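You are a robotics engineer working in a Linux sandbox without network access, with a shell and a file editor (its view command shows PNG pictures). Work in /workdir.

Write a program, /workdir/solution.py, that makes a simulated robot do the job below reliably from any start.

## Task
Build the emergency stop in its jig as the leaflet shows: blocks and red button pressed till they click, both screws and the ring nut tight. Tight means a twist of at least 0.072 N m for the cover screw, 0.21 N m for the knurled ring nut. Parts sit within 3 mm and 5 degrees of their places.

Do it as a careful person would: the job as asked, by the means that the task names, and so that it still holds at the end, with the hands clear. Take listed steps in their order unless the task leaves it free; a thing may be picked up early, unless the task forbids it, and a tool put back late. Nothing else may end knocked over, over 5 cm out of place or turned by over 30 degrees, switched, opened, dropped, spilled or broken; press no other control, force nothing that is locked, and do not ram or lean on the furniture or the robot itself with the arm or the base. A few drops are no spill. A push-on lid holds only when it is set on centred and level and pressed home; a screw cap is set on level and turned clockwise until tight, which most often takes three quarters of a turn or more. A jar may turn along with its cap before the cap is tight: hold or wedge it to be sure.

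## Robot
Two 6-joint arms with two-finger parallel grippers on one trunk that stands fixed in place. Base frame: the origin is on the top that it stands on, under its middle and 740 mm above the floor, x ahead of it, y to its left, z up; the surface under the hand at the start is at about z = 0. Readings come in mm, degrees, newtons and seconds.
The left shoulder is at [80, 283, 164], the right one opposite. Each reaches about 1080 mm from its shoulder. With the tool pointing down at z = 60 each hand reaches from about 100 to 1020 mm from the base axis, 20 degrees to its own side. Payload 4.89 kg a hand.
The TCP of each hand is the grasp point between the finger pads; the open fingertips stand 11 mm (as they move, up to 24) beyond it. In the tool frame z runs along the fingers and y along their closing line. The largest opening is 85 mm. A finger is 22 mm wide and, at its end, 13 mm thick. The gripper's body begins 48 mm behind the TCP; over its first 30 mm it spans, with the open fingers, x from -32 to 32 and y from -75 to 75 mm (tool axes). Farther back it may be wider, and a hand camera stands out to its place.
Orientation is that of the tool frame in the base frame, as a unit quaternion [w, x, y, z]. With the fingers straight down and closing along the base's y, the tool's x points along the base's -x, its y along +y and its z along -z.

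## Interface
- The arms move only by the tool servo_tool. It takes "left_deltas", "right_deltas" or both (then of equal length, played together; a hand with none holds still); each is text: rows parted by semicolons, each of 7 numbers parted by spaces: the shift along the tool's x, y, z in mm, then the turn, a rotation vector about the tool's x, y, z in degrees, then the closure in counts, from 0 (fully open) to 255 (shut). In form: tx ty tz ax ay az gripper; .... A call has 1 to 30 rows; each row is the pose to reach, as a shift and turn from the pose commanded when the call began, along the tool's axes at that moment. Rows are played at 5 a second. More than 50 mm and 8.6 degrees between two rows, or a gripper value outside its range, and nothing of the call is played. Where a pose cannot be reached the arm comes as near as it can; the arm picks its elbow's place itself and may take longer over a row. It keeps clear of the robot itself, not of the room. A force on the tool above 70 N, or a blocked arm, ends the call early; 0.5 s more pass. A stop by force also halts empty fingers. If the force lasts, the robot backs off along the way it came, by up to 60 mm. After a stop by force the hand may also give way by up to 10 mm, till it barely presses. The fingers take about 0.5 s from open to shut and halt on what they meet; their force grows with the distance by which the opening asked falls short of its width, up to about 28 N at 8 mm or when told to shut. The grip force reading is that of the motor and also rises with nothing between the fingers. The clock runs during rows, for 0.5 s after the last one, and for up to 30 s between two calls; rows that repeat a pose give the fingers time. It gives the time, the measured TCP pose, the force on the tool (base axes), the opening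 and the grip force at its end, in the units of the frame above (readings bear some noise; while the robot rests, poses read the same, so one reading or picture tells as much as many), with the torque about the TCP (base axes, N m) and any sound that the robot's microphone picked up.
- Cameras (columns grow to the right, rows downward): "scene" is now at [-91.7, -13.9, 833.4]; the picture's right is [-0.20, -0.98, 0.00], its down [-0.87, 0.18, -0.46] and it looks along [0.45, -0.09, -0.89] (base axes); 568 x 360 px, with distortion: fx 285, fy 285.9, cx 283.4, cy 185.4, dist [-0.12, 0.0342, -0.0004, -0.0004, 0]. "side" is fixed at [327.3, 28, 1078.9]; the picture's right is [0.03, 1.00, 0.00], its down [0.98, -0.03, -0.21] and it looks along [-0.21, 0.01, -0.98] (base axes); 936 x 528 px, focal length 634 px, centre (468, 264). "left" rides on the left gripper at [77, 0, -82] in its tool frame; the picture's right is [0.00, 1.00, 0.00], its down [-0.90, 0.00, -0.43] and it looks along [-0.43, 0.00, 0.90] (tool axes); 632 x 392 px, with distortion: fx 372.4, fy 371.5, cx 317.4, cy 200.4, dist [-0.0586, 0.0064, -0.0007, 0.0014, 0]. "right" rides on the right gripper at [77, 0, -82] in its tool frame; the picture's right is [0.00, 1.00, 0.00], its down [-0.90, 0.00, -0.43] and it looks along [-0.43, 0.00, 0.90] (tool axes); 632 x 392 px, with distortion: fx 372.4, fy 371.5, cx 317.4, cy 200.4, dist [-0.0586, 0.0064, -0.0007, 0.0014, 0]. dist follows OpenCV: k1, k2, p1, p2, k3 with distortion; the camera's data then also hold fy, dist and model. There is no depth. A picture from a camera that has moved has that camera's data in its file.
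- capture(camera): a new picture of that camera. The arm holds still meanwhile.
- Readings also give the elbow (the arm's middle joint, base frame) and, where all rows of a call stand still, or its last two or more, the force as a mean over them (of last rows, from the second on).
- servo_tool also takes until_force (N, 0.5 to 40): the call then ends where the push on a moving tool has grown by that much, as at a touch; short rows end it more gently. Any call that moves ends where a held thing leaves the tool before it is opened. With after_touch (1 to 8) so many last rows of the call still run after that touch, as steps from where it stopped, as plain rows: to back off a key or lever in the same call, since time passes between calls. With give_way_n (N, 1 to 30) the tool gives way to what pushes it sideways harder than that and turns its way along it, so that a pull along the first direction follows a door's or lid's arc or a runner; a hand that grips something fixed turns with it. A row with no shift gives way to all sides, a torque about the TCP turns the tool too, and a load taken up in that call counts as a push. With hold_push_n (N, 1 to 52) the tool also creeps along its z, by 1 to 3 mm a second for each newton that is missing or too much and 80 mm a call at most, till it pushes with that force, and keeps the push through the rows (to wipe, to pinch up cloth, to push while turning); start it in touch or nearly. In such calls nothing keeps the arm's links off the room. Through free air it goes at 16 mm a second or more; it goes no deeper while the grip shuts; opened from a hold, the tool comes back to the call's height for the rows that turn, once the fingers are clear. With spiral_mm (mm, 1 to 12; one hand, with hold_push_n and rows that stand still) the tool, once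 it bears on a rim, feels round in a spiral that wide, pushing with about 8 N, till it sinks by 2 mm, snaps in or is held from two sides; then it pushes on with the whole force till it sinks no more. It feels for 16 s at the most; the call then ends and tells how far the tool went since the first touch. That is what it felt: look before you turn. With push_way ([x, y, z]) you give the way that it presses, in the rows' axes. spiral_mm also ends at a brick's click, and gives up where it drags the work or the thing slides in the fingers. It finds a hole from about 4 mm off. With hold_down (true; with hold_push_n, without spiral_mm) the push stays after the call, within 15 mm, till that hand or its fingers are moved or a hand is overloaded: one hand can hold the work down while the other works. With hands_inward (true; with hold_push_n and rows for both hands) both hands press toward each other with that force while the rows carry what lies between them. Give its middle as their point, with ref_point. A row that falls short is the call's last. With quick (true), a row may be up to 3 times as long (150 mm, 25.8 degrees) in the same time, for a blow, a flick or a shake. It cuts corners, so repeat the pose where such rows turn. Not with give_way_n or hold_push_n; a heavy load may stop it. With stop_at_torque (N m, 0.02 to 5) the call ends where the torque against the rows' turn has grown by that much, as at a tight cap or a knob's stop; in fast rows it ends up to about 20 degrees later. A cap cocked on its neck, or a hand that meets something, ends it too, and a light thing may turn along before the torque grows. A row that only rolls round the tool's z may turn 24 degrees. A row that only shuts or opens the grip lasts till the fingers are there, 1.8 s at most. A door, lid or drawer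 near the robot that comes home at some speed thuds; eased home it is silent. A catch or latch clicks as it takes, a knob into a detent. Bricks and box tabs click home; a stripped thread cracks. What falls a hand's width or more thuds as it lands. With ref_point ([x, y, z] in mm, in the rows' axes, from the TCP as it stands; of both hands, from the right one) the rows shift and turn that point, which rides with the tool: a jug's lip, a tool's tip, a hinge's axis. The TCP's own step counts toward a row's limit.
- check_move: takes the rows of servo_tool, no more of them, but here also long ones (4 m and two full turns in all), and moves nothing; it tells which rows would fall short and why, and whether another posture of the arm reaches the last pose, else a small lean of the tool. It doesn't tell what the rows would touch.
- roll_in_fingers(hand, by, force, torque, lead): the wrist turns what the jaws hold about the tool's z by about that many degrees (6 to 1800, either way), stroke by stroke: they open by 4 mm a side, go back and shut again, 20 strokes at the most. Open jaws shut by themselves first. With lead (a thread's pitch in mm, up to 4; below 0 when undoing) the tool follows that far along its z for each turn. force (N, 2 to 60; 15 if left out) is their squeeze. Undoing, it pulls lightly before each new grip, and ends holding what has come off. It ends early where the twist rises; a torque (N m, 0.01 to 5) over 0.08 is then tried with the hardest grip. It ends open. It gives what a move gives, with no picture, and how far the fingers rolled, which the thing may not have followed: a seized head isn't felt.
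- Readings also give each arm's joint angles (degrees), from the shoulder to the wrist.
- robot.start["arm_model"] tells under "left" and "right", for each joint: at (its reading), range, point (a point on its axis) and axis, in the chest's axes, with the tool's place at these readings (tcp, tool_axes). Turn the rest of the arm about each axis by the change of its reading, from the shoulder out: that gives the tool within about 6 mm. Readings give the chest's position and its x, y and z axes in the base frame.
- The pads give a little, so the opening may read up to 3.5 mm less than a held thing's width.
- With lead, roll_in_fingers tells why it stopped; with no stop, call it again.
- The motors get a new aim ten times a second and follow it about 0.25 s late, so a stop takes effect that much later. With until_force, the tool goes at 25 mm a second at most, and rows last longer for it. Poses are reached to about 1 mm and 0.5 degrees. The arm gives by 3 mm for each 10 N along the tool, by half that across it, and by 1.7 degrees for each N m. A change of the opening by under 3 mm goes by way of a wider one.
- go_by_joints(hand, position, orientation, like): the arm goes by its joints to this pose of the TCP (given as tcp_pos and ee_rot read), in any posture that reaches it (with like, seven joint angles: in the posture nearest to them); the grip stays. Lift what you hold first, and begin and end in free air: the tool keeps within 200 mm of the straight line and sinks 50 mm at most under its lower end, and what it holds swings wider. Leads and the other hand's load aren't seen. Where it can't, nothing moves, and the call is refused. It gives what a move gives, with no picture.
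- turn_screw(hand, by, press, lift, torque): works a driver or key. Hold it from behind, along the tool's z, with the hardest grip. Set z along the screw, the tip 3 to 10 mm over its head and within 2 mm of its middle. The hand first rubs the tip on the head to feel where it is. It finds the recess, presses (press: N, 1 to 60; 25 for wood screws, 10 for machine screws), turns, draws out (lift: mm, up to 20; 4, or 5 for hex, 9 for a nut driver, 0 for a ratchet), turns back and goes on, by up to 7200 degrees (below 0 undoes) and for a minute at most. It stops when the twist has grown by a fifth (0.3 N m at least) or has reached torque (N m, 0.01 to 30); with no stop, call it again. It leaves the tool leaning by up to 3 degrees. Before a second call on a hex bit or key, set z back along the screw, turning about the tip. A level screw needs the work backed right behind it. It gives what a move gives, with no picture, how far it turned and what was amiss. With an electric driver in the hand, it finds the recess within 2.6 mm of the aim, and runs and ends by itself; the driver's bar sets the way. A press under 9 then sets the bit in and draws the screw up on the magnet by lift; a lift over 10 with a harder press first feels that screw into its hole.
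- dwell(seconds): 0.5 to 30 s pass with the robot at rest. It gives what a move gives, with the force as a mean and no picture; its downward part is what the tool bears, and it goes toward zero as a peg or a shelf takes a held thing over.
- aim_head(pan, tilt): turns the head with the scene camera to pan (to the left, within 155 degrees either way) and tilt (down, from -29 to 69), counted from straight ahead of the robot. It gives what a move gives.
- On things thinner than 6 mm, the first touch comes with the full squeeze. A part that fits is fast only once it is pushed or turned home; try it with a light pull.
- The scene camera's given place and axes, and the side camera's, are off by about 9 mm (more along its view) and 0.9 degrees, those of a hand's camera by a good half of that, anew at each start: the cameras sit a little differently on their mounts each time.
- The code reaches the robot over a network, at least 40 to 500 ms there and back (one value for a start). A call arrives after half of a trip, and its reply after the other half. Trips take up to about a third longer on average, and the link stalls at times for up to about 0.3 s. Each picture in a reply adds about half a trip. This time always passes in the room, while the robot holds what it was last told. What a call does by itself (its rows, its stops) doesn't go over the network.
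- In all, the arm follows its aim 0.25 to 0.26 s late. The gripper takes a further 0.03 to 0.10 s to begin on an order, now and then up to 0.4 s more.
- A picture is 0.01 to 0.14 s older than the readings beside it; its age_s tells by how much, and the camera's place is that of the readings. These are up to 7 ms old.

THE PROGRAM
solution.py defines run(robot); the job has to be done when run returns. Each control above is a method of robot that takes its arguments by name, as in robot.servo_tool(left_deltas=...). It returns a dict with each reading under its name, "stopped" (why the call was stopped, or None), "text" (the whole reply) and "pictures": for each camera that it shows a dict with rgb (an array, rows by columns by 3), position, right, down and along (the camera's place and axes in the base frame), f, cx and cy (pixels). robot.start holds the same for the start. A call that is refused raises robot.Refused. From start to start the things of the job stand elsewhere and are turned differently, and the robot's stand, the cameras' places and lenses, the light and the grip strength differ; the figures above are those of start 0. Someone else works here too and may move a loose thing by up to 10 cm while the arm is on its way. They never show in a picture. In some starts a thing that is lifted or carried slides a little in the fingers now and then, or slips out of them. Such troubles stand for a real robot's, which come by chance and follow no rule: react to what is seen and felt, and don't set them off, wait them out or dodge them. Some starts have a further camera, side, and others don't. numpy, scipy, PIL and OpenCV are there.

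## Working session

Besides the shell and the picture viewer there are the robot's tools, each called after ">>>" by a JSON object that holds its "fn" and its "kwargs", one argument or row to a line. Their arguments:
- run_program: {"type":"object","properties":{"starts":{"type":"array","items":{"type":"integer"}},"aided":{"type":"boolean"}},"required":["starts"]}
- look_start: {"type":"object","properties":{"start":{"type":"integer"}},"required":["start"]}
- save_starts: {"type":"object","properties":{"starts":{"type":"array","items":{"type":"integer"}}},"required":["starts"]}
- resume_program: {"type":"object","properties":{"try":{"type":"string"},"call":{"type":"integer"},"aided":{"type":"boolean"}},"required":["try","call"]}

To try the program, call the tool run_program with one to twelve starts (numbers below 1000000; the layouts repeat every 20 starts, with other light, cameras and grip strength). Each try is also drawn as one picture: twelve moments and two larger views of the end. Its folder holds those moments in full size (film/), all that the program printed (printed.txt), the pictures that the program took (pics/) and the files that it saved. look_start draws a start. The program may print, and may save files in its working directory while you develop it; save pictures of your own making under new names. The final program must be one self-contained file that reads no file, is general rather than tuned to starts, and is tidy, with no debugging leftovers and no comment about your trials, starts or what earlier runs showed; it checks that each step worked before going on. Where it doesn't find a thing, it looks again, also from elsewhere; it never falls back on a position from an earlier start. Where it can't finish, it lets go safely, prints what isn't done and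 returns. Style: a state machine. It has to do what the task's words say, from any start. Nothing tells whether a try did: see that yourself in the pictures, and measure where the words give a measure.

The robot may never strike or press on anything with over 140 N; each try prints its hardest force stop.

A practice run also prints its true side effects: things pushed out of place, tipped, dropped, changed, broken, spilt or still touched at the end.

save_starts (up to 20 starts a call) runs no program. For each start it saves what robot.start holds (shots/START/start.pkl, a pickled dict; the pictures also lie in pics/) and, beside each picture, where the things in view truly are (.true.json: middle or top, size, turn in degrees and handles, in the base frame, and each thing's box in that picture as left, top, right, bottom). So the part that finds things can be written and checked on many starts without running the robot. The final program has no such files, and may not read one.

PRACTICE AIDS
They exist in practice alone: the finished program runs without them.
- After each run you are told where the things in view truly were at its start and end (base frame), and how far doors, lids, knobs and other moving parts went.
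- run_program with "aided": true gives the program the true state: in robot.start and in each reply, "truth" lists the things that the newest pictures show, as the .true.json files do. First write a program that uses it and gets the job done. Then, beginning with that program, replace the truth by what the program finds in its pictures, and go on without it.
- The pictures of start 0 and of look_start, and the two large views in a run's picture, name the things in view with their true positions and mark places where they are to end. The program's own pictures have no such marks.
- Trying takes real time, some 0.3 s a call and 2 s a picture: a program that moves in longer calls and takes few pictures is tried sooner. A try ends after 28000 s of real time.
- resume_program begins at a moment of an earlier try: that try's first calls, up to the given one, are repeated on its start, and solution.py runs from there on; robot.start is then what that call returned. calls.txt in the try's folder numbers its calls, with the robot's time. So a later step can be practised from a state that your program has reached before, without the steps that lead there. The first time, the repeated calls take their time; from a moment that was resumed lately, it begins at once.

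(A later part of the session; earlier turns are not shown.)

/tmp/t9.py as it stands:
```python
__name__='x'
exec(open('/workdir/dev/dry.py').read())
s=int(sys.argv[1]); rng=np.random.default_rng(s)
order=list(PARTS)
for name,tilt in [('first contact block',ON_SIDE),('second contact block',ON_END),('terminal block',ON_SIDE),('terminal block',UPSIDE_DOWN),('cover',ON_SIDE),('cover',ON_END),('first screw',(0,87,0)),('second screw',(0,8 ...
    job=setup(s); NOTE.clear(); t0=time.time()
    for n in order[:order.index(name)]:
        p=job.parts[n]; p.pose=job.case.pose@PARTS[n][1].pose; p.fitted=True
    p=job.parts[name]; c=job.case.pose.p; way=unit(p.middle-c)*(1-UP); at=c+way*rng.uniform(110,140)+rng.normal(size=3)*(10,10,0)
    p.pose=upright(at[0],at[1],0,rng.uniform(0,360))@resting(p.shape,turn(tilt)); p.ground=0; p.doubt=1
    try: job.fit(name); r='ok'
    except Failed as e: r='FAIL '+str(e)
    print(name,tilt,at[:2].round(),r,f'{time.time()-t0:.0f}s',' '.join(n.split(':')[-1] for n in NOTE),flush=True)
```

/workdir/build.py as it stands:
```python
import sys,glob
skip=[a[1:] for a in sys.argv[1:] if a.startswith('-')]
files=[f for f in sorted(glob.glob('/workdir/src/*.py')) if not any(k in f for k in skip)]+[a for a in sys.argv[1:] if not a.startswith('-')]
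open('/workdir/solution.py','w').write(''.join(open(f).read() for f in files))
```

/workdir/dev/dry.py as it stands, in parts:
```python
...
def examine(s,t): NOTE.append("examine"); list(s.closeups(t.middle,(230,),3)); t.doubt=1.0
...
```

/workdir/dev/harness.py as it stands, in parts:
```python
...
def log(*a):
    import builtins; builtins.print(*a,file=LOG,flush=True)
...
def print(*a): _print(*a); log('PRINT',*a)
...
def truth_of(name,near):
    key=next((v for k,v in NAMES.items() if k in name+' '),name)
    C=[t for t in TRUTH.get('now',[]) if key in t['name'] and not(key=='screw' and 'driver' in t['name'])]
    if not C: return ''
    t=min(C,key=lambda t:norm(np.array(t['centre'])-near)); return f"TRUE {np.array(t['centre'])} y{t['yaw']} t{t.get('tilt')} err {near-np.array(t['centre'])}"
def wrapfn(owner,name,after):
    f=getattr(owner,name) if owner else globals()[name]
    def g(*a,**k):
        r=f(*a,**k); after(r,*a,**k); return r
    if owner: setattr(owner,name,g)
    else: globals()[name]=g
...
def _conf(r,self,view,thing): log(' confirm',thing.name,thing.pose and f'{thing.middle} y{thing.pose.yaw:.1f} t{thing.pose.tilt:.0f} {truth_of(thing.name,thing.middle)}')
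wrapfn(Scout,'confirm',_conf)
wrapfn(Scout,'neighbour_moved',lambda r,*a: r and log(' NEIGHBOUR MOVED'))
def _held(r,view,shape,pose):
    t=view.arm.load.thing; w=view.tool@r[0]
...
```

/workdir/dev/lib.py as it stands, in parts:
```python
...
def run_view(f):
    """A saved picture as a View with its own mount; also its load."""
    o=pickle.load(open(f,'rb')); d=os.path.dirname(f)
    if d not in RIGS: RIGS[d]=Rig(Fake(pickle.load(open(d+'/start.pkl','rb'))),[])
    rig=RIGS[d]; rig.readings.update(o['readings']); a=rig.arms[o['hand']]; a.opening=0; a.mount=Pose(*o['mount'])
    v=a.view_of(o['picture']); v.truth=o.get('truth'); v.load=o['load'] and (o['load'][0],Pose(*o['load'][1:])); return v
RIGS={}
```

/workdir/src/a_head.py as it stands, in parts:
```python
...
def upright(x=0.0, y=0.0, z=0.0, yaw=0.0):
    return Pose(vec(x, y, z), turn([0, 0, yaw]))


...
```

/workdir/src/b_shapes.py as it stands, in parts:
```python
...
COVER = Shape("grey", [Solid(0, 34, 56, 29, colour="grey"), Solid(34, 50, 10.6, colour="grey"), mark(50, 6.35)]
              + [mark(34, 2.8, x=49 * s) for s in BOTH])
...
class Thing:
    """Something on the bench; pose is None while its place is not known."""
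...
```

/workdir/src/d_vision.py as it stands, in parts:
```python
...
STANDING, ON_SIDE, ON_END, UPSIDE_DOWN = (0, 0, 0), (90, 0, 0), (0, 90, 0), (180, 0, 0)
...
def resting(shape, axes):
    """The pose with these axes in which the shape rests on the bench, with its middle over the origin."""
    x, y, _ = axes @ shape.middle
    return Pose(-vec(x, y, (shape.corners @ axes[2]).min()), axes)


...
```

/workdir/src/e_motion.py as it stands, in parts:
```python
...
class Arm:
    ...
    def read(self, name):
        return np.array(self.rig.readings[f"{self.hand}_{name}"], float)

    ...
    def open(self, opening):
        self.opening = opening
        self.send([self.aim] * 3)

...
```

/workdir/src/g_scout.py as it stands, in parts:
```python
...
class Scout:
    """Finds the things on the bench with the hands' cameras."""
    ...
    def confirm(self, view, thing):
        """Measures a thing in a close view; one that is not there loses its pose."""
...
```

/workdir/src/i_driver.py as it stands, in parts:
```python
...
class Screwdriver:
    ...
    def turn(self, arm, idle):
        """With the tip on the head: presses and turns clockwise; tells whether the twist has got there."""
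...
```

```bash
cd /workdir; sed -i 's/p.fitted=True/p.fitted=True; p.doubt=0/' /tmp/t9.py; cp /tmp/t9.py dev/t_lying.py; export OMP_NUM_THREADS=1 OPENBLAS_NUM_THREADS=1; sed -i "s/^for name,tilt in \[.*/for name,tilt in [('first contact block',ON_SIDE),('second contact block',ON_END),('terminal block',ON_SIDE),('cover',ON_SIDE),('first screw',(0,87,0)),('second screw',(0,87,0)),('ring nut',ON_END),('red button',(0,60,0))]*2:/" /tmp/t9.py; (python3 /tmp/t9.py 0 > /tmp/d1.txt 2>&1 & python3 /tmp/t9.py 2 > /tmp/d2.txt 2>&1; wait); cat /tmp/d1.txt /tmp/d2.txt | cut -c1-200
```

```text
first contact block (90, 0, 0) [138. 184.] ok 6s r0>45w32c55 pass[220.  90. 170.]g6
second contact block (0, 90, 0) [236. -39.] ok 5s r0>45w14c33 pass[220.  -0. 170.]g9
terminal block (90, 0, 0) [125. 161.] FAIL no hand can bring the terminal block to its place 5s NONE NONE NONE NONE NONE NONE
cover (90, 0, 0) [226. 100.] ok 7s l0>45w34c31 pass[300.  -0. 170.]g11
first screw (0, 87, 0) [122. -64.] ok 7s r8>40w4.8c108 pass[220.  -0. 170.]g4
second screw (0, 87, 0) [103. -78.] FAIL no hand can bring the second screw to its place 2s NONE NONE NONE
ring nut (0, 90, 0) [136. -81.] ok 4s r0>45w32c20 pass[220. -90. 170.]g6
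red button (0, 60, 0) [110. -69.] ok 5s l28>44w40c65 pass[220.   0. 170.]g8
first contact block (90, 0, 0) [154. 189.] ok 5s r0>45w32c55 pass[220.  90. 170.]g6
second contact block (0, 90, 0) [237. -28.] ok 6s r0>45w14c33 pass[220.   0. 170.]g9
terminal block (90, 0, 0) [112. 183.] ok 7s r0>45w38c75 pass[220.  90. 170.]g7
cover (90, 0, 0) [235. 109.] ok 5s l0>45w34c31 pass[220.  90. 170.]g11
first screw (0, 87, 0) [ 95. -51.] ok 11s r0>44w4.8c82 pass[220.   0. 170.]g5
second screw (0, 87, 0) [125. -64.] ok 9s r0>44w4.8c85 pass[220.  -0. 170.]g6
ring nut (0, 90, 0) [145. -68.] ok 5s r45>68w32c141 pass[300. -90. 170.]g11
red button (0, 60, 0) [134. -84.] ok 4s r28>44w40c82 pass[220. -90. 170.]g8
first contact block (90, 0, 0) [ 251. -133.] ok 3s r0>45w32c43 pass[220. -90. 170.]g6
second contact block (0, 90, 0) [ 44. -89.] FAIL no hand can bring the second contact block to its place 4s NONE NONE NONE NONE NONE
terminal block (90, 0, 0) [ 280. -105.] ok 5s r0>45w38c40 pass[300. -90. 170.]g7
cover (90, 0, 0) [  83. -144.] ok 5s l0>45w34c29 pass[220. -90. 170.]g11
first screw (0, 87, 0) [195.  70.] ok 8s l0>44w4.8c56 pass[220.   0. 170.]g5
second screw (0, 87, 0) [213.  69.] ok 6s l0>44w4.8c56 pass[220.  -0. 170.]g5
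ring nut (0, 90, 0) [160.  76.] ok 4s l0>45w32c14 pass[220.  90. 170.]g6
red button (0, 60, 0) [183.  79.] ok 4s NONE l16>44w40c111
first contact block (90, 0, 0) [ 288. -149.] ok 4s r0>45w32c39 pass[300. -90. 170.]g6
second contact block (0, 90, 0) [ 56. -79.] ok 14s NONE NONE NONE NONE r28>28w14c176 down[ 159. -200.   16.] examine l0>45w14c32 pass[220. -90. 170.]g9
terminal block (90, 0, 0) [ 273. -102.] ok 4s r0>45w38c40 pass[220. -90. 170.]g7
cover (90, 0, 0) [  94. -142.] ok 4s l0>45w34c26 pass[220. -90. 170.]g11
first screw (0, 87, 0) [190.  60.] ok 7s l0>44w4.8c56 pass[220.  -0. 170.]g5
second screw (0, 87, 0) [173.  36.] FAIL no hand can bring the second screw to its place 2s NONE NONE NONE
ring nut (0, 90, 0) [157.  79.] ok 5s l0>45w32c23 pass[220.  90. 170.]g6
red button (0, 60, 0) [177. 105.] FAIL no hand can bring the red button to its place 1s NONE NONE NONE NONE
```

```bash
cd /workdir; export OMP_NUM_THREADS=1 OPENBLAS_NUM_THREADS=1; (python3 dev/dry.py 8 3 0 > /tmp/d1.txt 2>&1 &  python3 dev/dry.py 17 14 11 > /tmp/d2.txt 2>&1; wait); cat /tmp/d1.txt /tmp/d2.txt | sed 's/first.*screwdriv/ /'; python3 - <<'EOF'
s=open('/workdir/dev/harness.py').read()
s=s.replace("wrapfn(Scout,'confirm',_conf)\n","""wrapfn(Scout,'confirm',_conf)
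wrapfn(Scout,'examine',lambda r,self,thing: log(' examine',thing.name,thing.pose and f'{thing.middle} y{thing.pose.yaw:.1f} t{thing.pose.tilt:.0f} {truth_of(thing.name,thing.middle)}'))
""")
open('/workdir/dev/harness.py','w').write(s)
EOF
cat > /tmp/t11.py <<'EOF'
exec(open('/workdir/dev/lib.py').read())
views=[run_view(f'/workdir/runs/038_start3/p0{i}.pkl') for i in (35,36,37)]
rig=RIGS['/workdir/runs/038_start3']; sc=Scout(rig); sc.closeups=lambda *a:views
for pose in (upright(169,225,0,110),upright(166,221,0,110)@resting(COVER,turn(ON_SIDE))):
    t=Thing('cover',COVER,pose); t0=time.time(); print(sc.examine(t),t.middle,t.pose.tilt,t.pose.yaw,time.time()-t0)
v=run_view('/workdir/runs/038_start2/p029.pkl'); sc=Scout(RIGS['/workdir/runs/038_start2']); t=Thing('cover',COVER,upright(-44.6,-207.4,0,108)); sc.confirm(v,t); print(t.pose and t.middle)
EOF
python3 /tmp/t11.py; python3 build.py dev/harness.py
```

```text
The emergency stop is built.
8 194 1259 45s  :r8>48w33c47 pass[300.  90. 170.]g7 pass[220. -90. 260.]g7 down[ 54. 327.   9.] legendrin:r0>0w54c10 ringnut:r0>0w32c9 redbutton:r0>0w40c6
The emergency stop is built.
3 214 1349 59s  :l0>44w33c30 pass[300. -90. 260.]g8 pass[220.  90. 260.]g8 down[ 233. -319.    9.] legendrin:l0>0w54c10 ringnut:l0>0w32c9 redbutton:l0>0w40c8
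The emergency stop is built.
0 195 1161 42s  :l0>44w33c29 pass[300. -90. 260.]g8 pass[220.  90. 260.]g8 down[ 321. -251.    9.] legendrin:l0>0w54c11 ringnut:l0>0w32c9 redbutton:l0>0w40c8
The emergency stop is built.
17 208 1302 59s  :l8>40w33c43 pass[220.  90. 260.]g6 pass[220. -90. 260.]g6 down[ 69. 296.   9.] legendrin:l0>0w54c11 ringnut:r0>0w32c15 redbutton:r0>0w40c6
The emergency stop is built.
14 192 1135 60s  :l8>48w33c70 pass[300. -90. 170.]g7 pass[220.  90. 260.]g7 down[ 262. -211.    9.] legendrin:l0>0w54c10 ringnut:l0>0w32c9 redbutton:l0>0w40c6
The emergency stop is built.
11 187 1058 48s  :l0>44w33c32 pass[220.  90. 260.]g8 pass[220. -90. 260.]g8 down[101. 232.   9.] legendrin:l0>0w54c10 ringnut:r0>0w32c14 redbutton:r0>0w40c6
True [149.92 217.29  29.  ] 89.99999999999999 -70.01388974706101 6.421699047088623
True [149.92 217.29  29.  ] 89.99999999999999 -70.01388974706101 7.3241965770721436
[ -44.86 -207.33   25.  ]
```

>>> {"fn": "run_program", "kwargs": {
  "starts": [5,7,8,9,10,11,12,13,14,15,16,17],
  "aided": true
}}

```text
start 5: the program ran to its end; ended at 1428 s after 462 calls; force stops 0; side effects: none; picture: runs/039_start5/film.png
truly, at the start (base frame, mm): switch cover middle [262.0, -1.0, 25.0], turned -163.0 degrees; legend ring middle [158.0, -165.0, 44.0], turned -90.0 degrees; contact block middle [211.0, 183.0, 21.0], turned 140.0 degrees; contact block middle [237.0, 118.0, 21.0], turned -125.0 degrees; terminal block middle [136.0, 287.0, 20.0], turned 73.0 degrees; knurled ring nut middle [161.0, -240.0, 36.0], turned 100.0 degrees; mushroom button middle [95.0, -245.0, 38.0], turned 90.0 degrees; leaflet middle [509.0, 141.0, 133.0], turned -88.0 degrees; cross screwdriver middle [365.0, -138.0, 15.0],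 turned -85.0 degrees
truly, at the end (base frame, mm): switch cover middle [130.0, 50.0, 55.0], turned -90.0 degrees; legend ring middle [131.0, 50.0, 66.0], turned -90.0 degrees; contact block middle [130.0, 59.0, 31.0], turned 90.0 degrees; contact block middle [130.0, 41.0, 31.0], turned -90.0 degrees; terminal block middle [130.0, 19.0, 30.0], turned -90.0 degrees; cover screw middle [130.0, 1.0, 46.0], turned 103.0 degrees; cover screw middle [130.0, 99.0, 46.0], turned 111.0 degrees; knurled ring nut middle [130.0, 50.0, 73.0], turned -92.0 degrees; mushroom button middle [130.0, 50.0, 85.0], turned 90.0 degrees; switch case middle [130.0, 48.0, 20.0], turned -90.0 degrees; cross screwdriver middle [366.0, -138.0, 15.0], turned -85.0 degrees; leaflet middle [509.0, 141.0, 133.0], turned -88.0 degrees
The emergency stop is built.

start 7: the program ran to its end; ended at 1437 s after 479 calls; force stops 0; side effects: none; picture: runs/039_start7/film.png
truly, at the start (base frame, mm): switch cover middle [234.0, 230.0, 25.0], turned -103.0 degrees; legend ring middle [158.0, -165.0, 44.0], turned -90.0 degrees; contact block middle [39.0, 174.0, 21.0], turned 145.0 degrees; contact block middle [69.0, 263.0, 21.0], turned -167.0 degrees; terminal block middle [13.0, 284.0, 20.0], turned -68.0 degrees; cover screw middle [90.0, -150.0, 27.0], turned 90.0 degrees; cover screw middle [90.0, -190.0, 27.0], turned 90.0 degrees; knurled ring nut middle [159.0, -248.0, 36.0], turned 101.0 degrees; mushroom button middle [95.0, -245.0, 38.0], turned 90.0 degrees; leaflet middle [457.0, -54.0, 133.0], turned -83.0 degrees; switch case middle [130.0, 49.0, 20.0], turned -90.0 degrees; cross screwdriver middle [274.0, -215.0, 15.0], turned -76.0 degrees
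truly, at the end (base frame, mm): switch cover middle [130.0, 50.0, 55.0], turned -90.0 degrees; legend ring middle [129.0, 51.0, 66.0], turned -90.0 degrees; contact block middle [130.0, 59.0, 31.0], turned 90.0 degrees; contact block middle [129.0, 41.0, 31.0], turned -90.0 degrees; terminal block middle [130.0, 19.0, 30.0], turned 90.0 degrees; cover screw middle [130.0, 99.0, 46.0], turned 103.0 degrees; cover screw middle [130.0, 1.0, 46.0], turned 106.0 degrees; knurled ring nut middle [130.0, 50.0, 73.0], turned -88.0 degrees; mushroom button middle [130.0, 50.0, 85.0], turned 92.0 degrees; switch case middle [130.0, 49.0, 20.0], turned -90.0 degrees; leaflet middle [457.0, -54.0, 133.0], turned -83.0 degrees; cross screwdriver middle [276.0, -215.0, 15.0], turned -76.0 degrees
The emergency stop is built.

start 8: the program ran to its end; ended at 726 s after 316 calls; force stops 0; side effects: none; picture: runs/039_start8/film.png
truly, at the start (base frame, mm): switch cover middle [85.0, -219.0, 25.0], turned 134.0 degrees; legend ring middle [142.0, 165.0, 44.0], turned 90.0 degrees; contact block middle [192.0, -266.0, 21.0], turned -154.0 degrees; contact block middle [253.0, -245.0, 21.0], turned -23.0 degrees; terminal block middle [268.0, -116.0, 20.0], turned 136.0 degrees; knurled ring nut middle [152.0, 226.0, 36.0], turned -90.0 degrees; mushroom button middle [205.0, 245.0, 38.0], turned -90.0 degrees
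truly, at the end (base frame, mm): switch cover middle [171.0, -50.0, 55.0], turned 90.0 degrees; legend ring middle [142.0, 165.0, 44.0], turned 90.0 degrees; contact block middle [170.0, -41.0, 31.0], turned -90.0 degrees; contact block middle [170.0, -59.0, 31.0], turned 90.0 degrees; terminal block middle [170.0, -19.0, 30.0], turned -90.0 degrees; cover screw middle [196.0, 163.0, 33.0], turned -130.0 degrees; cover screw middle [210.0, 190.0, 27.0], turned -90.0 degrees; knurled ring nut middle [152.0, 226.0, 36.0], turned -90.0 degrees; mushroom button middle [205.0, 245.0, 38.0], turned -90.0 degrees
Trouble with setting in the first screw: the first screw does not go into its place
Trouble with setting in the first screw: no hand can bring the first screw to its place
Trouble with setting in the first screw: no hand can bring the first screw to its place
Trouble with setting in the first screw: no hand can bring the first screw to its place
Not done: setting in the first screw, running the first screw down, setting in the second screw, running the second screw down, tightening the first screw, tightening the second screw, putting the screwdriver back, the legend ring, setting on the ring nut, tightening the ring nut, the red button, the last look at the switch.

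start 9: the program ran to its end; ended at 1348 s after 476 calls; force stops 0; side effects: none; picture: runs/039_start9/film.png
truly, at the start (base frame, mm): switch cover middle [253.0, 82.0, 25.0], turned -176.0 degrees; legend ring middle [158.0, -165.0, 44.0], turned -90.0 degrees; contact block middle [170.0, -72.0, 21.0], turned 49.0 degrees; contact block middle [210.0, 144.0, 21.0], turned -85.0 degrees; terminal block middle [132.0, 257.0, 20.0], turned 60.0 degrees; knurled ring nut middle [148.0, -249.0, 36.0], turned 96.0 degrees; mushroom button middle [95.0, -245.0, 38.0], turned 90.0 degrees; leaflet middle [517.0, 28.0, 133.0], turned -77.0 degrees; cross screwdriver middle [290.0, -219.0, 15.0], turned -64.0 degrees
truly, at the end (base frame, mm): switch cover middle [130.0, 50.0, 55.0], turned -90.0 degrees; legend ring middle [130.0, 50.0, 66.0], turned -90.0 degrees; contact block middle [130.0, 59.0, 31.0], turned -90.0 degrees; contact block middle [130.0, 41.0, 31.0], turned 90.0 degrees; terminal block middle [130.0, 19.0, 30.0], turned -90.0 degrees; cover screw middle [130.0, 99.0, 46.0], turned 107.0 degrees; cover screw middle [130.0, 1.0, 46.0], turned 107.0 degrees; knurled ring nut middle [130.0, 50.0, 73.0], turned -91.0 degrees; mushroom button middle [130.0, 50.0, 85.0], turned 91.0 degrees; switch case middle [130.0, 49.0, 20.0], turned -90.0 degrees; cross screwdriver middle [292.0, -226.0, 15.0], turned -65.0 degrees; leaflet middle [517.0, 28.0, 133.0], turned -77.0 degrees
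The emergency stop is built.

start 10: the program ran to its end; ended at 1259 s after 474 calls; force stops 0; side effects: none; picture: runs/039_start10/film.png
truly, at the start (base frame, mm): switch cover middle [290.0, 55.0, 25.0], turned -61.0 degrees; legend ring middle [158.0, -165.0, 44.0], turned -90.0 degrees; contact block middle [217.0, 163.0, 21.0], turned -89.0 degrees; contact block middle [248.0, 226.0, 21.0], turned 6.0 degrees; terminal block middle [110.0, 195.0, 20.0], turned -63.0 degrees; knurled ring nut middle [155.0, -231.0, 36.0], turned 117.0 degrees; mushroom button middle [95.0, -245.0, 38.0], turned 90.0 degrees; leaflet middle [516.0, -10.0, 133.0], turned -99.0 degrees; cross screwdriver middle [322.0, -133.0, 15.0], turned -76.0 degrees
truly, at the end (base frame, mm): switch cover middle [131.0, 49.0, 55.0], turned 90.0 degrees; legend ring middle [130.0, 50.0, 66.0], turned -89.0 degrees; contact block middle [130.0, 59.0, 31.0], turned 91.0 degrees; contact block middle [130.0, 41.0, 31.0], turned 91.0 degrees; terminal block middle [130.0, 19.0, 30.0], turned -89.0 degrees; cover screw middle [130.0, 1.0, 46.0], turned 110.0 degrees; cover screw middle [130.0, 99.0, 46.0], turned 107.0 degrees; knurled ring nut middle [131.0, 49.0, 73.0], turned 135.0 degrees; mushroom button middle [131.0, 49.0, 85.0], turned 91.0 degrees; switch case middle [130.0, 48.0, 20.0], turned -90.0 degrees; cross screwdriver middle [324.0, -132.0, 15.0], turned -76.0 degrees; leaflet middle [516.0, -10.0, 133.0], turned -99.0 degrees
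The emergency stop is built.

start 11: the program ran to its end; ended at 931 s after 408 calls; force stops 0; side effects: none; picture: runs/039_start11/film.png
truly, at the start (base frame, mm): switch cover middle [306.0, -444.0, 25.0], turned 21.0 degrees; legend ring middle [192.0, 115.0, 44.0], turned 90.0 degrees; contact block middle [83.0, -195.0, 21.0], turned -59.0 degrees; contact block middle [179.0, -215.0, 21.0], turned 24.0 degrees; terminal block middle [58.0, -111.0, 20.0], turned -163.0 degrees; knurled ring nut middle [196.0, 195.0, 36.0], turned -89.0 degrees; mushroom button middle [255.0, 195.0, 38.0], turned -90.0 degrees; switch case middle [220.0, -99.0, 20.0], turned 90.0 degrees
truly, at the end (base frame, mm): switch cover middle [306.0, -444.0, 25.0], turned 21.0 degrees; legend ring middle [192.0, 115.0, 44.0], turned 90.0 degrees; contact block middle [220.0, -109.0, 36.0], turned 90.0 degrees; contact block middle [220.0, -91.0, 39.0], turned 90.0 degrees; terminal block middle [220.0, -69.0, 40.0], turned 90.0 degrees; cover screw middle [260.0, 100.0, 27.0], turned -90.0 degrees; cover screw middle [260.0, 140.0, 27.0], turned -90.0 degrees; knurled ring nut middle [196.0, 195.0, 36.0], turned -89.0 degrees; mushroom button middle [255.0, 195.0, 38.0], turned -90.0 degrees; switch case middle [220.0, -97.0, 26.0], turned 90.0 degrees; cross screwdriver middle [99.0, 131.0, 15.0], turned 89.0 degrees; leaflet middle [-171.0, -179.0, 133.0], turned 89.0 degrees
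Trouble with the terminal block: the terminal block does not go into its place
Trouble with the terminal block: the terminal block is not seen in its seat
Trouble with the terminal block: the terminal block is not seen in its seat
Trouble with the terminal block: the terminal block is not seen in its seat
Not done: the terminal block, the cover, setting in the first screw, running the first screw down, setting in the second screw, running the second screw down, tightening the first screw, tightening the second screw, putting the screwdriver back, the legend ring, setting on the ring nut, tightening the ring nut, the red button, the last look at the switch.

start 12: the program ran to its end; ended at 1283 s after 461 calls; force stops 0; side effects: none; picture: runs/039_start12/film.png
truly, at the start (base frame, mm): switch cover middle [234.0, 420.0, 25.0], turned -156.0 degrees; legend ring middle [158.0, -165.0, 44.0], turned -90.0 degrees; contact block middle [227.0, 179.0, 21.0], turned -34.0 degrees; contact block middle [-6.0, 283.0, 21.0], turned 9.0 degrees; terminal block middle [93.0, 201.0, 20.0], turned -178.0 degrees; cover screw middle [90.0, -150.0, 27.0], turned 90.0 degrees; cover screw middle [90.0, -190.0, 27.0], turned 90.0 degrees; knurled ring nut middle [164.0, -254.0, 36.0], turned -58.0 degrees; mushroom button middle [95.0, -245.0, 38.0], turned 90.0 degrees; leaflet middle [477.0, 12.0, 133.0], turned -87.0 degrees; cross screwdriver middle [253.0, -75.0, 15.0], turned -101.0 degrees; switch case middle [130.0, 49.0, 20.0], turned -90.0 degrees
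truly, at the end (base frame, mm): switch cover middle [130.0, 50.0, 55.0], turned 90.0 degrees; legend ring middle [129.0, 50.0, 66.0], turned -90.0 degrees; contact block middle [130.0, 59.0, 31.0], turned -90.0 degrees; contact block middle [129.0, 41.0, 31.0], turned -90.0 degrees; terminal block middle [130.0, 19.0, 30.0], turned -90.0 degrees; cover screw middle [130.0, 1.0, 46.0], turned 109.0 degrees; cover screw middle [130.0, 99.0, 46.0], turned 109.0 degrees; knurled ring nut middle [130.0, 50.0, 73.0], turned -41.0 degrees; mushroom button middle [130.0, 50.0, 85.0], turned 90.0 degrees; switch case middle [130.0, 49.0, 20.0], turned -90.0 degrees; cross screwdriver middle [252.0, -75.0, 15.0], turned -102.0 degrees; leaflet middle [477.0, 12.0, 133.0], turned -87.0 degrees
The emergency stop is built.

start 13: the program ran to its end; ended at 1358 s after 499 calls; force stops 0; side effects: none; picture: runs/039_start13/film.png
truly, at the start (base frame, mm): switch cover middle [291.0, 141.0, 25.0], turned 133.0 degrees; legend ring middle [158.0, -165.0, 44.0], turned -90.0 degrees; contact block middle [218.0, -35.0, 21.0], turned 118.0 degrees; contact block middle [64.0, 241.0, 21.0], turned -150.0 degrees; terminal block middle [46.0, 185.0, 20.0], turned 37.0 degrees; knurled ring nut middle [153.0, -226.0, 36.0], turned 95.0 degrees; mushroom button middle [95.0, -245.0, 38.0], turned 90.0 degrees; leaflet middle [523.0, 16.0, 133.0], turned -85.0 degrees; cross screwdriver middle [279.0, -126.0, 15.0], turned -83.0 degrees; switch case middle [130.0, 49.0, 20.0], turned -90.0 degrees
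truly, at the end (base frame, mm): switch cover middle [130.0, 51.0, 55.0], turned 90.0 degrees; legend ring middle [130.0, 50.0, 66.0], turned -91.0 degrees; contact block middle [130.0, 41.0, 31.0], turned 90.0 degrees; contact block middle [130.0, 59.0, 31.0], turned 90.0 degrees; terminal block middle [130.0, 19.0, 30.0], turned 91.0 degrees; cover screw middle [130.0, 1.0, 46.0], turned 108.0 degrees; cover screw middle [130.0, 99.0, 46.0], turned 106.0 degrees; knurled ring nut middle [130.0, 51.0, 73.0], turned -100.0 degrees; mushroom button middle [130.0, 51.0, 85.0], turned 90.0 degrees; switch case middle [130.0, 49.0, 20.0], turned -90.0 degrees; cross screwdriver middle [281.0, -129.0, 15.0], turned -84.0 degrees; leaflet middle [523.0, 16.0, 133.0], turned -85.0 degrees
Trouble with the cover: the cover has left the right hand
The emergency stop is built.

start 14: the program ran to its end; ended at 1079 s after 488 calls; force stops 0; side effects: none; picture: runs/039_start14/film.png
truly, at the start (base frame, mm): switch cover middle [271.0, 350.0, 25.0], turned -1.0 degrees; legend ring middle [158.0, -65.0, 44.0], turned -90.0 degrees; contact block middle [280.0, 128.0, 21.0], turned -174.0 degrees; contact block middle [-4.0, 159.0, 21.0], turned 168.0 degrees; terminal block middle [24.0, 259.0, 20.0], turned -56.0 degrees; knurled ring nut middle [161.0, -132.0, 36.0], turned 89.0 degrees; mushroom button middle [95.0, -145.0, 38.0], turned 90.0 degrees; leaflet middle [449.0, 42.0, 133.0], turned -82.0 degrees; cross screwdriver middle [246.0, -111.0, 15.0], turned -81.0 degrees; switch case middle [130.0, 149.0, 20.0], turned -90.0 degrees
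truly, at the end (base frame, mm): switch cover middle [130.0, 151.0, 55.0], turned 90.0 degrees; legend ring middle [158.0, -65.0, 44.0], turned -90.0 degrees; contact block middle [131.0, 141.0, 31.0], turned 90.0 degrees; contact block middle [130.0, 159.0, 31.0], turned 90.0 degrees; terminal block middle [130.0, 119.0, 30.0], turned -90.0 degrees; cover screw middle [97.0, -63.0, 33.0], turned -148.0 degrees; knurled ring nut middle [161.0, -132.0, 36.0], turned 89.0 degrees; mushroom button middle [95.0, -145.0, 38.0], turned 90.0 degrees; switch case middle [130.0, 149.0, 20.0], turned -90.0 degrees
Trouble with setting in the first screw: the first screw does not go into its place
Trouble with setting in the first screw: the first screw is nowhere to be seen
Trouble with setting in the first screw: the first screw is nowhere to be seen
Trouble with setting in the first screw: the first screw is nowhere to be seen
Not done: setting in the first screw, running the first screw down, setting in the second screw, running the second screw down, tightening the first screw, tightening the second screw, putting the screwdriver back, the legend ring, setting on the ring nut, tightening the ring nut, the red button, the last look at the switch.

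start 15: the program ran to its end; ended at 1292 s after 454 calls; force stops 0; side effects: none; picture: runs/039_start15/film.png
truly, at the start (base frame, mm): switch cover middle [98.0, 230.0, 25.0], turned -22.0 degrees; legend ring middle [158.0, -165.0, 44.0], turned -90.0 degrees; contact block middle [232.0, -23.0, 21.0], turned 145.0 degrees; contact block middle [228.0, 193.0, 21.0], turned 27.0 degrees; terminal block middle [227.0, 47.0, 20.0], turned 173.0 degrees; knurled ring nut middle [160.0, -238.0, 36.0], turned -9.0 degrees; mushroom button middle [95.0, -245.0, 38.0], turned 90.0 degrees; leaflet middle [481.0, 126.0, 133.0], turned -98.0 degrees
truly, at the end (base frame, mm): switch cover middle [131.0, 50.0, 55.0], turned -90.0 degrees; legend ring middle [131.0, 49.0, 66.0], turned -90.0 degrees; contact block middle [130.0, 59.0, 31.0], turned -90.0 degrees; contact block middle [130.0, 41.0, 31.0], turned 90.0 degrees; terminal block middle [130.0, 19.0, 30.0], turned 90.0 degrees; cover screw middle [130.0, 1.0, 46.0], turned 106.0 degrees; cover screw middle [130.0, 99.0, 46.0], turned 109.0 degrees; knurled ring nut middle [131.0, 50.0, 73.0], turned 156.0 degrees; mushroom button middle [131.0, 50.0, 85.0], turned 91.0 degrees; switch case middle [130.0, 48.0, 20.0], turned -90.0 degrees; cross screwdriver middle [264.0, -204.0, 15.0], turned -100.0 degrees; leaflet middle [481.0, 126.0, 133.0], turned -98.0 degrees
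Trouble with setting on the ring nut: the ring nut has left the left hand
The emergency stop is built.

start 16: the program ran to its end; ended at 1706 s after 609 calls; force stops 0; side effects: none; picture: runs/039_start16/film.png
truly, at the start (base frame, mm): switch cover middle [90.0, -115.0, 25.0], turned 49.0 degrees; legend ring middle [192.0, 215.0, 44.0], turned 90.0 degrees; contact block middle [253.0, -402.0, 21.0], turned -58.0 degrees; contact block middle [317.0, -174.0, 21.0], turned 114.0 degrees; terminal block middle [218.0, 97.0, 20.0], turned 54.0 degrees; knurled ring nut middle [188.0, 280.0, 36.0], turned -126.0 degrees; mushroom button middle [255.0, 295.0, 38.0], turned -90.0 degrees
truly, at the end (base frame, mm): switch cover middle [220.0, 1.0, 55.0], turned 90.0 degrees; legend ring middle [192.0, 215.0, 44.0], turned 90.0 degrees; contact block middle [220.0, 10.0, 31.0], turned 90.0 degrees; contact block middle [220.0, -9.0, 31.0], turned -90.0 degrees; terminal block middle [220.0, 31.0, 30.0], turned 90.0 degrees; knurled ring nut middle [188.0, 280.0, 36.0], turned -126.0 degrees; mushroom button middle [255.0, 295.0, 38.0], turned -90.0 degrees; cross screwdriver middle [81.0, 238.0, 15.0], turned 72.0 degrees; leaflet middle [-174.0, 49.0, 133.0], turned 86.0 degrees
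Trouble with the first contact block: the first contact block has left the left hand
Trouble with running the second screw down: the second screw is not in its seat
Trouble with setting in the second screw: the second screw is nowhere to be seen
Trouble with setting in the second screw: the second screw is nowhere to be seen
Trouble with setting in the second screw: the second screw is nowhere to be seen
Trouble with setting in the second screw: the second screw is nowhere to be seen
Not done: setting in the second screw, running the second screw down, tightening the first screw, tightening the second screw, putting the screwdriver back, the legend ring, setting on the ring nut, tightening the ring nut, the red button, the last look at the switch.

start 17: the program ran to its end; ended at 1354 s after 469 calls; force stops 0; side effects: none; picture: runs/039_start17/film.png
truly, at the start (base frame, mm): switch cover middle [267.0, -263.0, 25.0], turned -63.0 degrees; legend ring middle [142.0, 165.0, 44.0], turned 90.0 degrees; contact block middle [315.0, -386.0, 21.0], turned 92.0 degrees; contact block middle [105.0, -292.0, 21.0], turned 167.0 degrees; terminal block middle [84.0, -178.0, 20.0], turned 117.0 degrees; knurled ring nut middle [146.0, 248.0, 36.0], turned 27.0 degrees; mushroom button middle [205.0, 245.0, 38.0], turned -90.0 degrees; switch case middle [170.0, -49.0, 20.0], turned 90.0 degrees
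truly, at the end (base frame, mm): switch cover middle [169.0, -50.0, 55.0], turned -90.0 degrees; legend ring middle [169.0, -50.0, 66.0], turned 90.0 degrees; contact block middle [170.0, -41.0, 31.0], turned 90.0 degrees; terminal block middle [170.0, -19.0, 30.0], turned -90.0 degrees; cover screw middle [170.0, -99.0, 46.0], turned 105.0 degrees; cover screw middle [170.0, -1.0, 46.0], turned -72.0 degrees; knurled ring nut middle [169.0, -50.0, 73.0], turned -136.0 degrees; mushroom button middle [169.0, -50.0, 85.0], turned -89.0 degrees; switch case middle [170.0, -48.0, 20.0], turned 90.0 degrees; leaflet middle [-189.0, 82.0, 133.0], turned 94.0 degrees; cross screwdriver middle [21.0, 205.0, 15.0], turned 63.0 degrees
The emergency stop is built.
```

```bash
cd /workdir && ls && wc -l src/*.py && ls runs | tail -20
```

```text
build.py
dev
lg.sh
mont.py
pics
runs
shots
solution.py
src
start0
t.py
tab.py
v
   132 src/a_head.py
   232 src/b_shapes.py
    82 src/c_kin.py
   435 src/d_vision.py
   322 src/e_motion.py
   221 src/f_grips.py
   139 src/g_scout.py
   235 src/h_hands.py
   115 src/i_driver.py
   224 src/j_job.py
  2137 total
036_start6
037_start3
038_start0
038_start1
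038_start2
038_start3
038_start4
038_start6
039_start10
039_start11
039_start12
039_start13
039_start14
039_start15
039_start16
039_start17
039_start5
039_start7
039_start8
039_start9
```

```bash
cd /workdir && cat src/h_hands.py
```

```text
# ---------------------------------------------------------------- handling

@dataclass
class Seat:
    """Where a part goes, in the case's frame, and what it meets on the way there."""
    pose: Pose
    rim: float              # it bears this far above the seat if it misses the opening
    hover: float            # from this far above the seat it is lined up
    push: float             # how hard it is pressed in
    clicks: bool = False
    thread: float = 0.0     # it stops this far above the seat till it is screwed down


def scatter(count, pitch=0.6):
    """Level offsets that spread evenly round an aim, nearest first."""
    return [pitch * math.sqrt(k) * toward(137.5 * k) for k in range(count)]


class Hands:
    """Takes things, sets them down and fits them into the case."""

    def __init__(self, rig, scout, case):
        self.rig, self.scout, self.case = rig, scout, case

    def take(self, thing, ending):
        """Picks the thing up so that it can be brought to its end; gives the arm, or None if there is no grip."""
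        shunned = []
        for _ in range(8):
            if thing.pose is None:
                self.scout.locate(thing)
            grip, planned = choose_grip(self.scout.free_arms(), thing, ending, shunned), thing.pose
            if grip is None:
                if thing.doubt <= 1:
                    return None
                self.scout.examine(thing)
                continue
            arm = grip.arm
            arm.opening = grip.opening
            if not succeeds(arm.travel, grip.hover, [grip.tool]):
                shunned.append(grip)
                continue
            view = arm.look()
            self.scout.confirm(view, thing)
            if (thing.pose is None or norm(thing.middle - planned.apply(thing.shape.middle)) > 5
                    or thing.pose.angle_to(planned) > 8 or self.scout.neighbour_moved(view, thing)):
                continue
            if self.grasp(thing, replace(grip, tool=thing.pose @ planned.inv() @ grip.tool)):
                return arm
            shunned.append(grip)
        raise Failed(f"the {thing.name} could not be picked up")

    def grasp(self, thing, grip):
        """From the hover down to the thing and up again with it; tells whether it is in the hand."""
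        arm, thing.home = grip.arm, thing.home or thing.pose
        if self.close_on(arm, grip.tool, Load(thing, grip.tool.inv() @ thing.pose, grip.width, grip.end)):
            arm.line(arm.aim.raised(45), 10)
            return True
        arm.open(grip.opening)
        arm.line(grip.hover)
        return False

    @staticmethod
    def close_on(arm, tool, load):
        """Feels its way to the tool pose and shuts; tells whether the fingers have met the load."""
        if arm.touch(tool, 4):
            return False
        arm.settle(tool)
        miss = tool.inv().apply(arm.pose.p) * (1, 0, 1)
        arm.open(0)
        if not -3.5 < arm.width - load.width < 2.5:
            return False
        arm.load = replace(load, pose=load.pose.shifted(-miss), width=arm.width)
        return True

    def fetch(self, thing, ending, holds=None):
        """Gets the thing into a hand that can bring it to its end, and gives that arm.  A thing that lies is
        passed from hand to hand (holds: how each may have it then); one that rests badly is first moved."""
        for _ in range(4):
            if thing.pose is None:
                self.scout.locate(thing)
            if thing.lying:
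                holds = holds or {arm: upright_holds(arm, thing, ending) for arm in self.rig.arms.values()}
                arm = self.take(thing, lambda arm, load: best_meeting(arm, load, holds)[:2])
                if arm:
                    return self.pass_on(arm, holds)
            arm = ending and self.take(thing, ending)
            if arm:
                return arm
            arms = (self.take(thing, ending_at(resting_places(self.rig, thing, tilt))) for tilt in RESTS[thing.shape])
            arm = next(filter(None, arms), None)
            if arm is None:
                break
            self.set_down(arm, arm.load.end @ arm.load.pose)
            thing.ground, thing.doubt = 0.0, 2.0
            self.scout.examine(thing)
        if thing.pose is not None:
            self.scout.disbelieve(thing)
        raise Failed(f"no hand can bring the {thing.name} to its place")

    def pass_on(self, giver, holds):
        """Passes the load to the other hand and gives that arm."""
        taker, load = giver.partner, giver.load
        pose, _, hold = best_meeting(giver, load, holds)
        if hold is None:
            raise Failed(f"the hands find no place to pass the {load.thing.name} on")
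        taker.opening = hold.width + SPARE
        giver.travel(pose)
        self.measure_load(giver)
        away = np.sign(hold.pose.inv().p[2] - load.pose.inv().p[2])
        shifted = [replace(hold, pose=hold.pose @ upright(z=-away * z), before=load) for z in range(0, 13, 2)]
        hold = next((h for h in shifted if hands_gap(load, h) > 2), shifted[0])
        tool = giver.pose @ load.pose @ hold.pose.inv()
        back = tool.shifted(-STAND_OFF * tool.R[:, 2])
        taker.go(back)
        if not self.close_on(taker, tool, hold):
            taker.open(hold.width + SPARE)
            taker.line(back)
            raise Failed(f"the {load.thing.name} could not be passed from hand to hand")
        giver.load = None
        giver.open(load.width + SPARE)
        giver.back_off(STAND_OFF)
        taker.open(0)
        return taker

    @staticmethod
    def measure_load(arm):
        """Looks how the thing sits in the fingers; gives the view."""
        view, load = arm.look(), arm.load
        arm.check_load()
        load.pose = fit_held(view, load.thing.shape, load.pose)[0]
        return view

    def set_down(self, arm, pose):
        """Brings the load to this pose, lowers it till it bears and lets go."""
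        arm.travel((pose @ arm.load.pose.inv()).raised(45))
        self.measure_load(arm)
        end = pose @ arm.load.pose.inv()
        if not arm.touch(end.raised(8)):
            arm.touch(end.raised(-4), step=1.5)
        self.let_go(arm)

    def put_away(self, arm):
        """Sets the load down where it was first found, or else at a free place."""
        thing = arm.load.thing
        places = [(q, 200 + cost) for tilt in RESTS[thing.shape] for q, cost in resting_places(self.rig, thing, tilt)]
        end, cost = ending_at([(thing.home @ upright(yaw=yaw), 0) for yaw in (0, 180)] + places)(arm, arm.load)
        if cost == np.inf:
            raise Failed(f"there is no place to set the {thing.name} down")
        self.set_down(arm, end @ arm.load.pose)

    @staticmethod
    def let_go(arm, back=50.0):
        load, arm.load = arm.load, None
        load.thing.pose = arm.pose @ load.pose
        arm.open(load.width + 9)
        arm.back_off(back)

    def assembly(self):
        """The shape of the case with what has been fitted to it."""
        shape = CASE
        for part in self.rig.things:
            if part.fitted:
                shape = shape.carrying(part.shape, self.case.pose.inv() @ part.pose)
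        return shape

    def line_up(self, arm):
        """Measures the load and the case in one picture; gives the case's pose as this hand sees it."""
        view, load = self.measure_load(arm), arm.load
        held = Thing(load.thing.name, load.thing.shape, view.tool @ load.pose)
        sighting = Sighting(view, self.assembly(), lambda x: (view.pose, slid(self.case.pose, x)), [held])
        x, agreement = best_fit(sighting, (0.4, 0.4, 0.3), [np.zeros(3)])
        return slid(self.case.pose, x) if agreement > 0.4 else self.case.pose

    def insert(self, arm, seat, place):
        """Lowers the load into its seat (place: the seat's pose, turned the way that the hand holds it).
        Where it bears on the rim, it is lifted and tried a little aside."""
        arm.travel((self.case.pose @ place @ arm.load.pose.inv()).raised(seat.hover))
        for _ in range(4):
            end = self.line_up(arm) @ place @ arm.load.pose.inv()
            arm.line(end.raised(seat.hover))
            clear = end.raised(seat.rim + 3)
            if arm.touch(clear):
                clear = clear.at_height(arm.aim.p[2] + 3)
            for offset in scatter(8):
                arm.line(arm.aim.at_height(clear.p[2]), 6)
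                arm.line(clear.shifted(offset))
                if self.press_in(arm, seat, end.p[2] + seat.thread):
                    return
            arm.line(arm.aim.at_height(end.p[2] + seat.hover), 6)
        raise Failed(f"the {arm.load.thing.name} does not go into its place")

    def press_in(self, arm, seat, bottom):
        """Presses the load straight down, harder once it is past the rim; tells whether it has got home."""
        clicks = self.rig.clicks
        for push in (seat.push, 2 * seat.push):
            arm.touch(arm.aim.at_height(bottom - 3 - 0.4 * push), push, 1.5)
            height = arm.pose.p[2] - bottom
            if self.rig.clicks > clicks if seat.clicks else height < 2.5:
                return True
            if height + seat.thread > seat.rim - 2.5:
                break
        return False

    def stand_over(self, point, opening):
        """Brings an open hand upright to the point, with room to roll; gives the arm and its pose."""
        tool = tool_spheres(opening)
        options = [(cost, arm, pose) for arm in self.scout.free_arms()
                   for pose, cost in turning_poses(arm, point, tool)[:2]]
        for _, arm, pose in sorted(options, key=lambda option: option[0]):
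            arm.opening = opening
            if succeeds(arm.travel, pose.raised(45), [pose.turned(a * UP) for a in (-90, 0, 90)]):
                if not arm.touch(pose.raised(3), 4):
                    return arm, pose
                arm.line(pose.raised(45))
        raise Failed("no hand can stand upright over the thread")

    def screw_down(self, part, point, width, pitch, angle, torque):
        """Rolls a screw or nut down with the fingers, by that angle at the most;
        tells whether the twist has twice stopped them at the same place."""
        arm, pose = self.stand_over(point, width + 10)
        rolled, stops = 0.0, []
        while rolled < angle - 10 and len(stops) < 2:
            arm.settle(pose)
            reply = self.rig.call("roll_in_fingers", hand=arm.hand, by=min(360.0, angle - rolled),
                                  force=15, torque=torque, lead=pitch)
            arm.take_aim()
            arm.open(width + 10)
            rolled += reply["fingers rolled"]
            stops = stops[:reply["fingers rolled"] < 45] + [reply["stopped"]] * bool(reply["stopped"])
        arm.line(pose.raised(55))
        if stops and "nothing" in stops[-1] and rolled < 360:
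            raise Missing(part)
        return len(stops) == 2 and "twist" in stops[-1]
```

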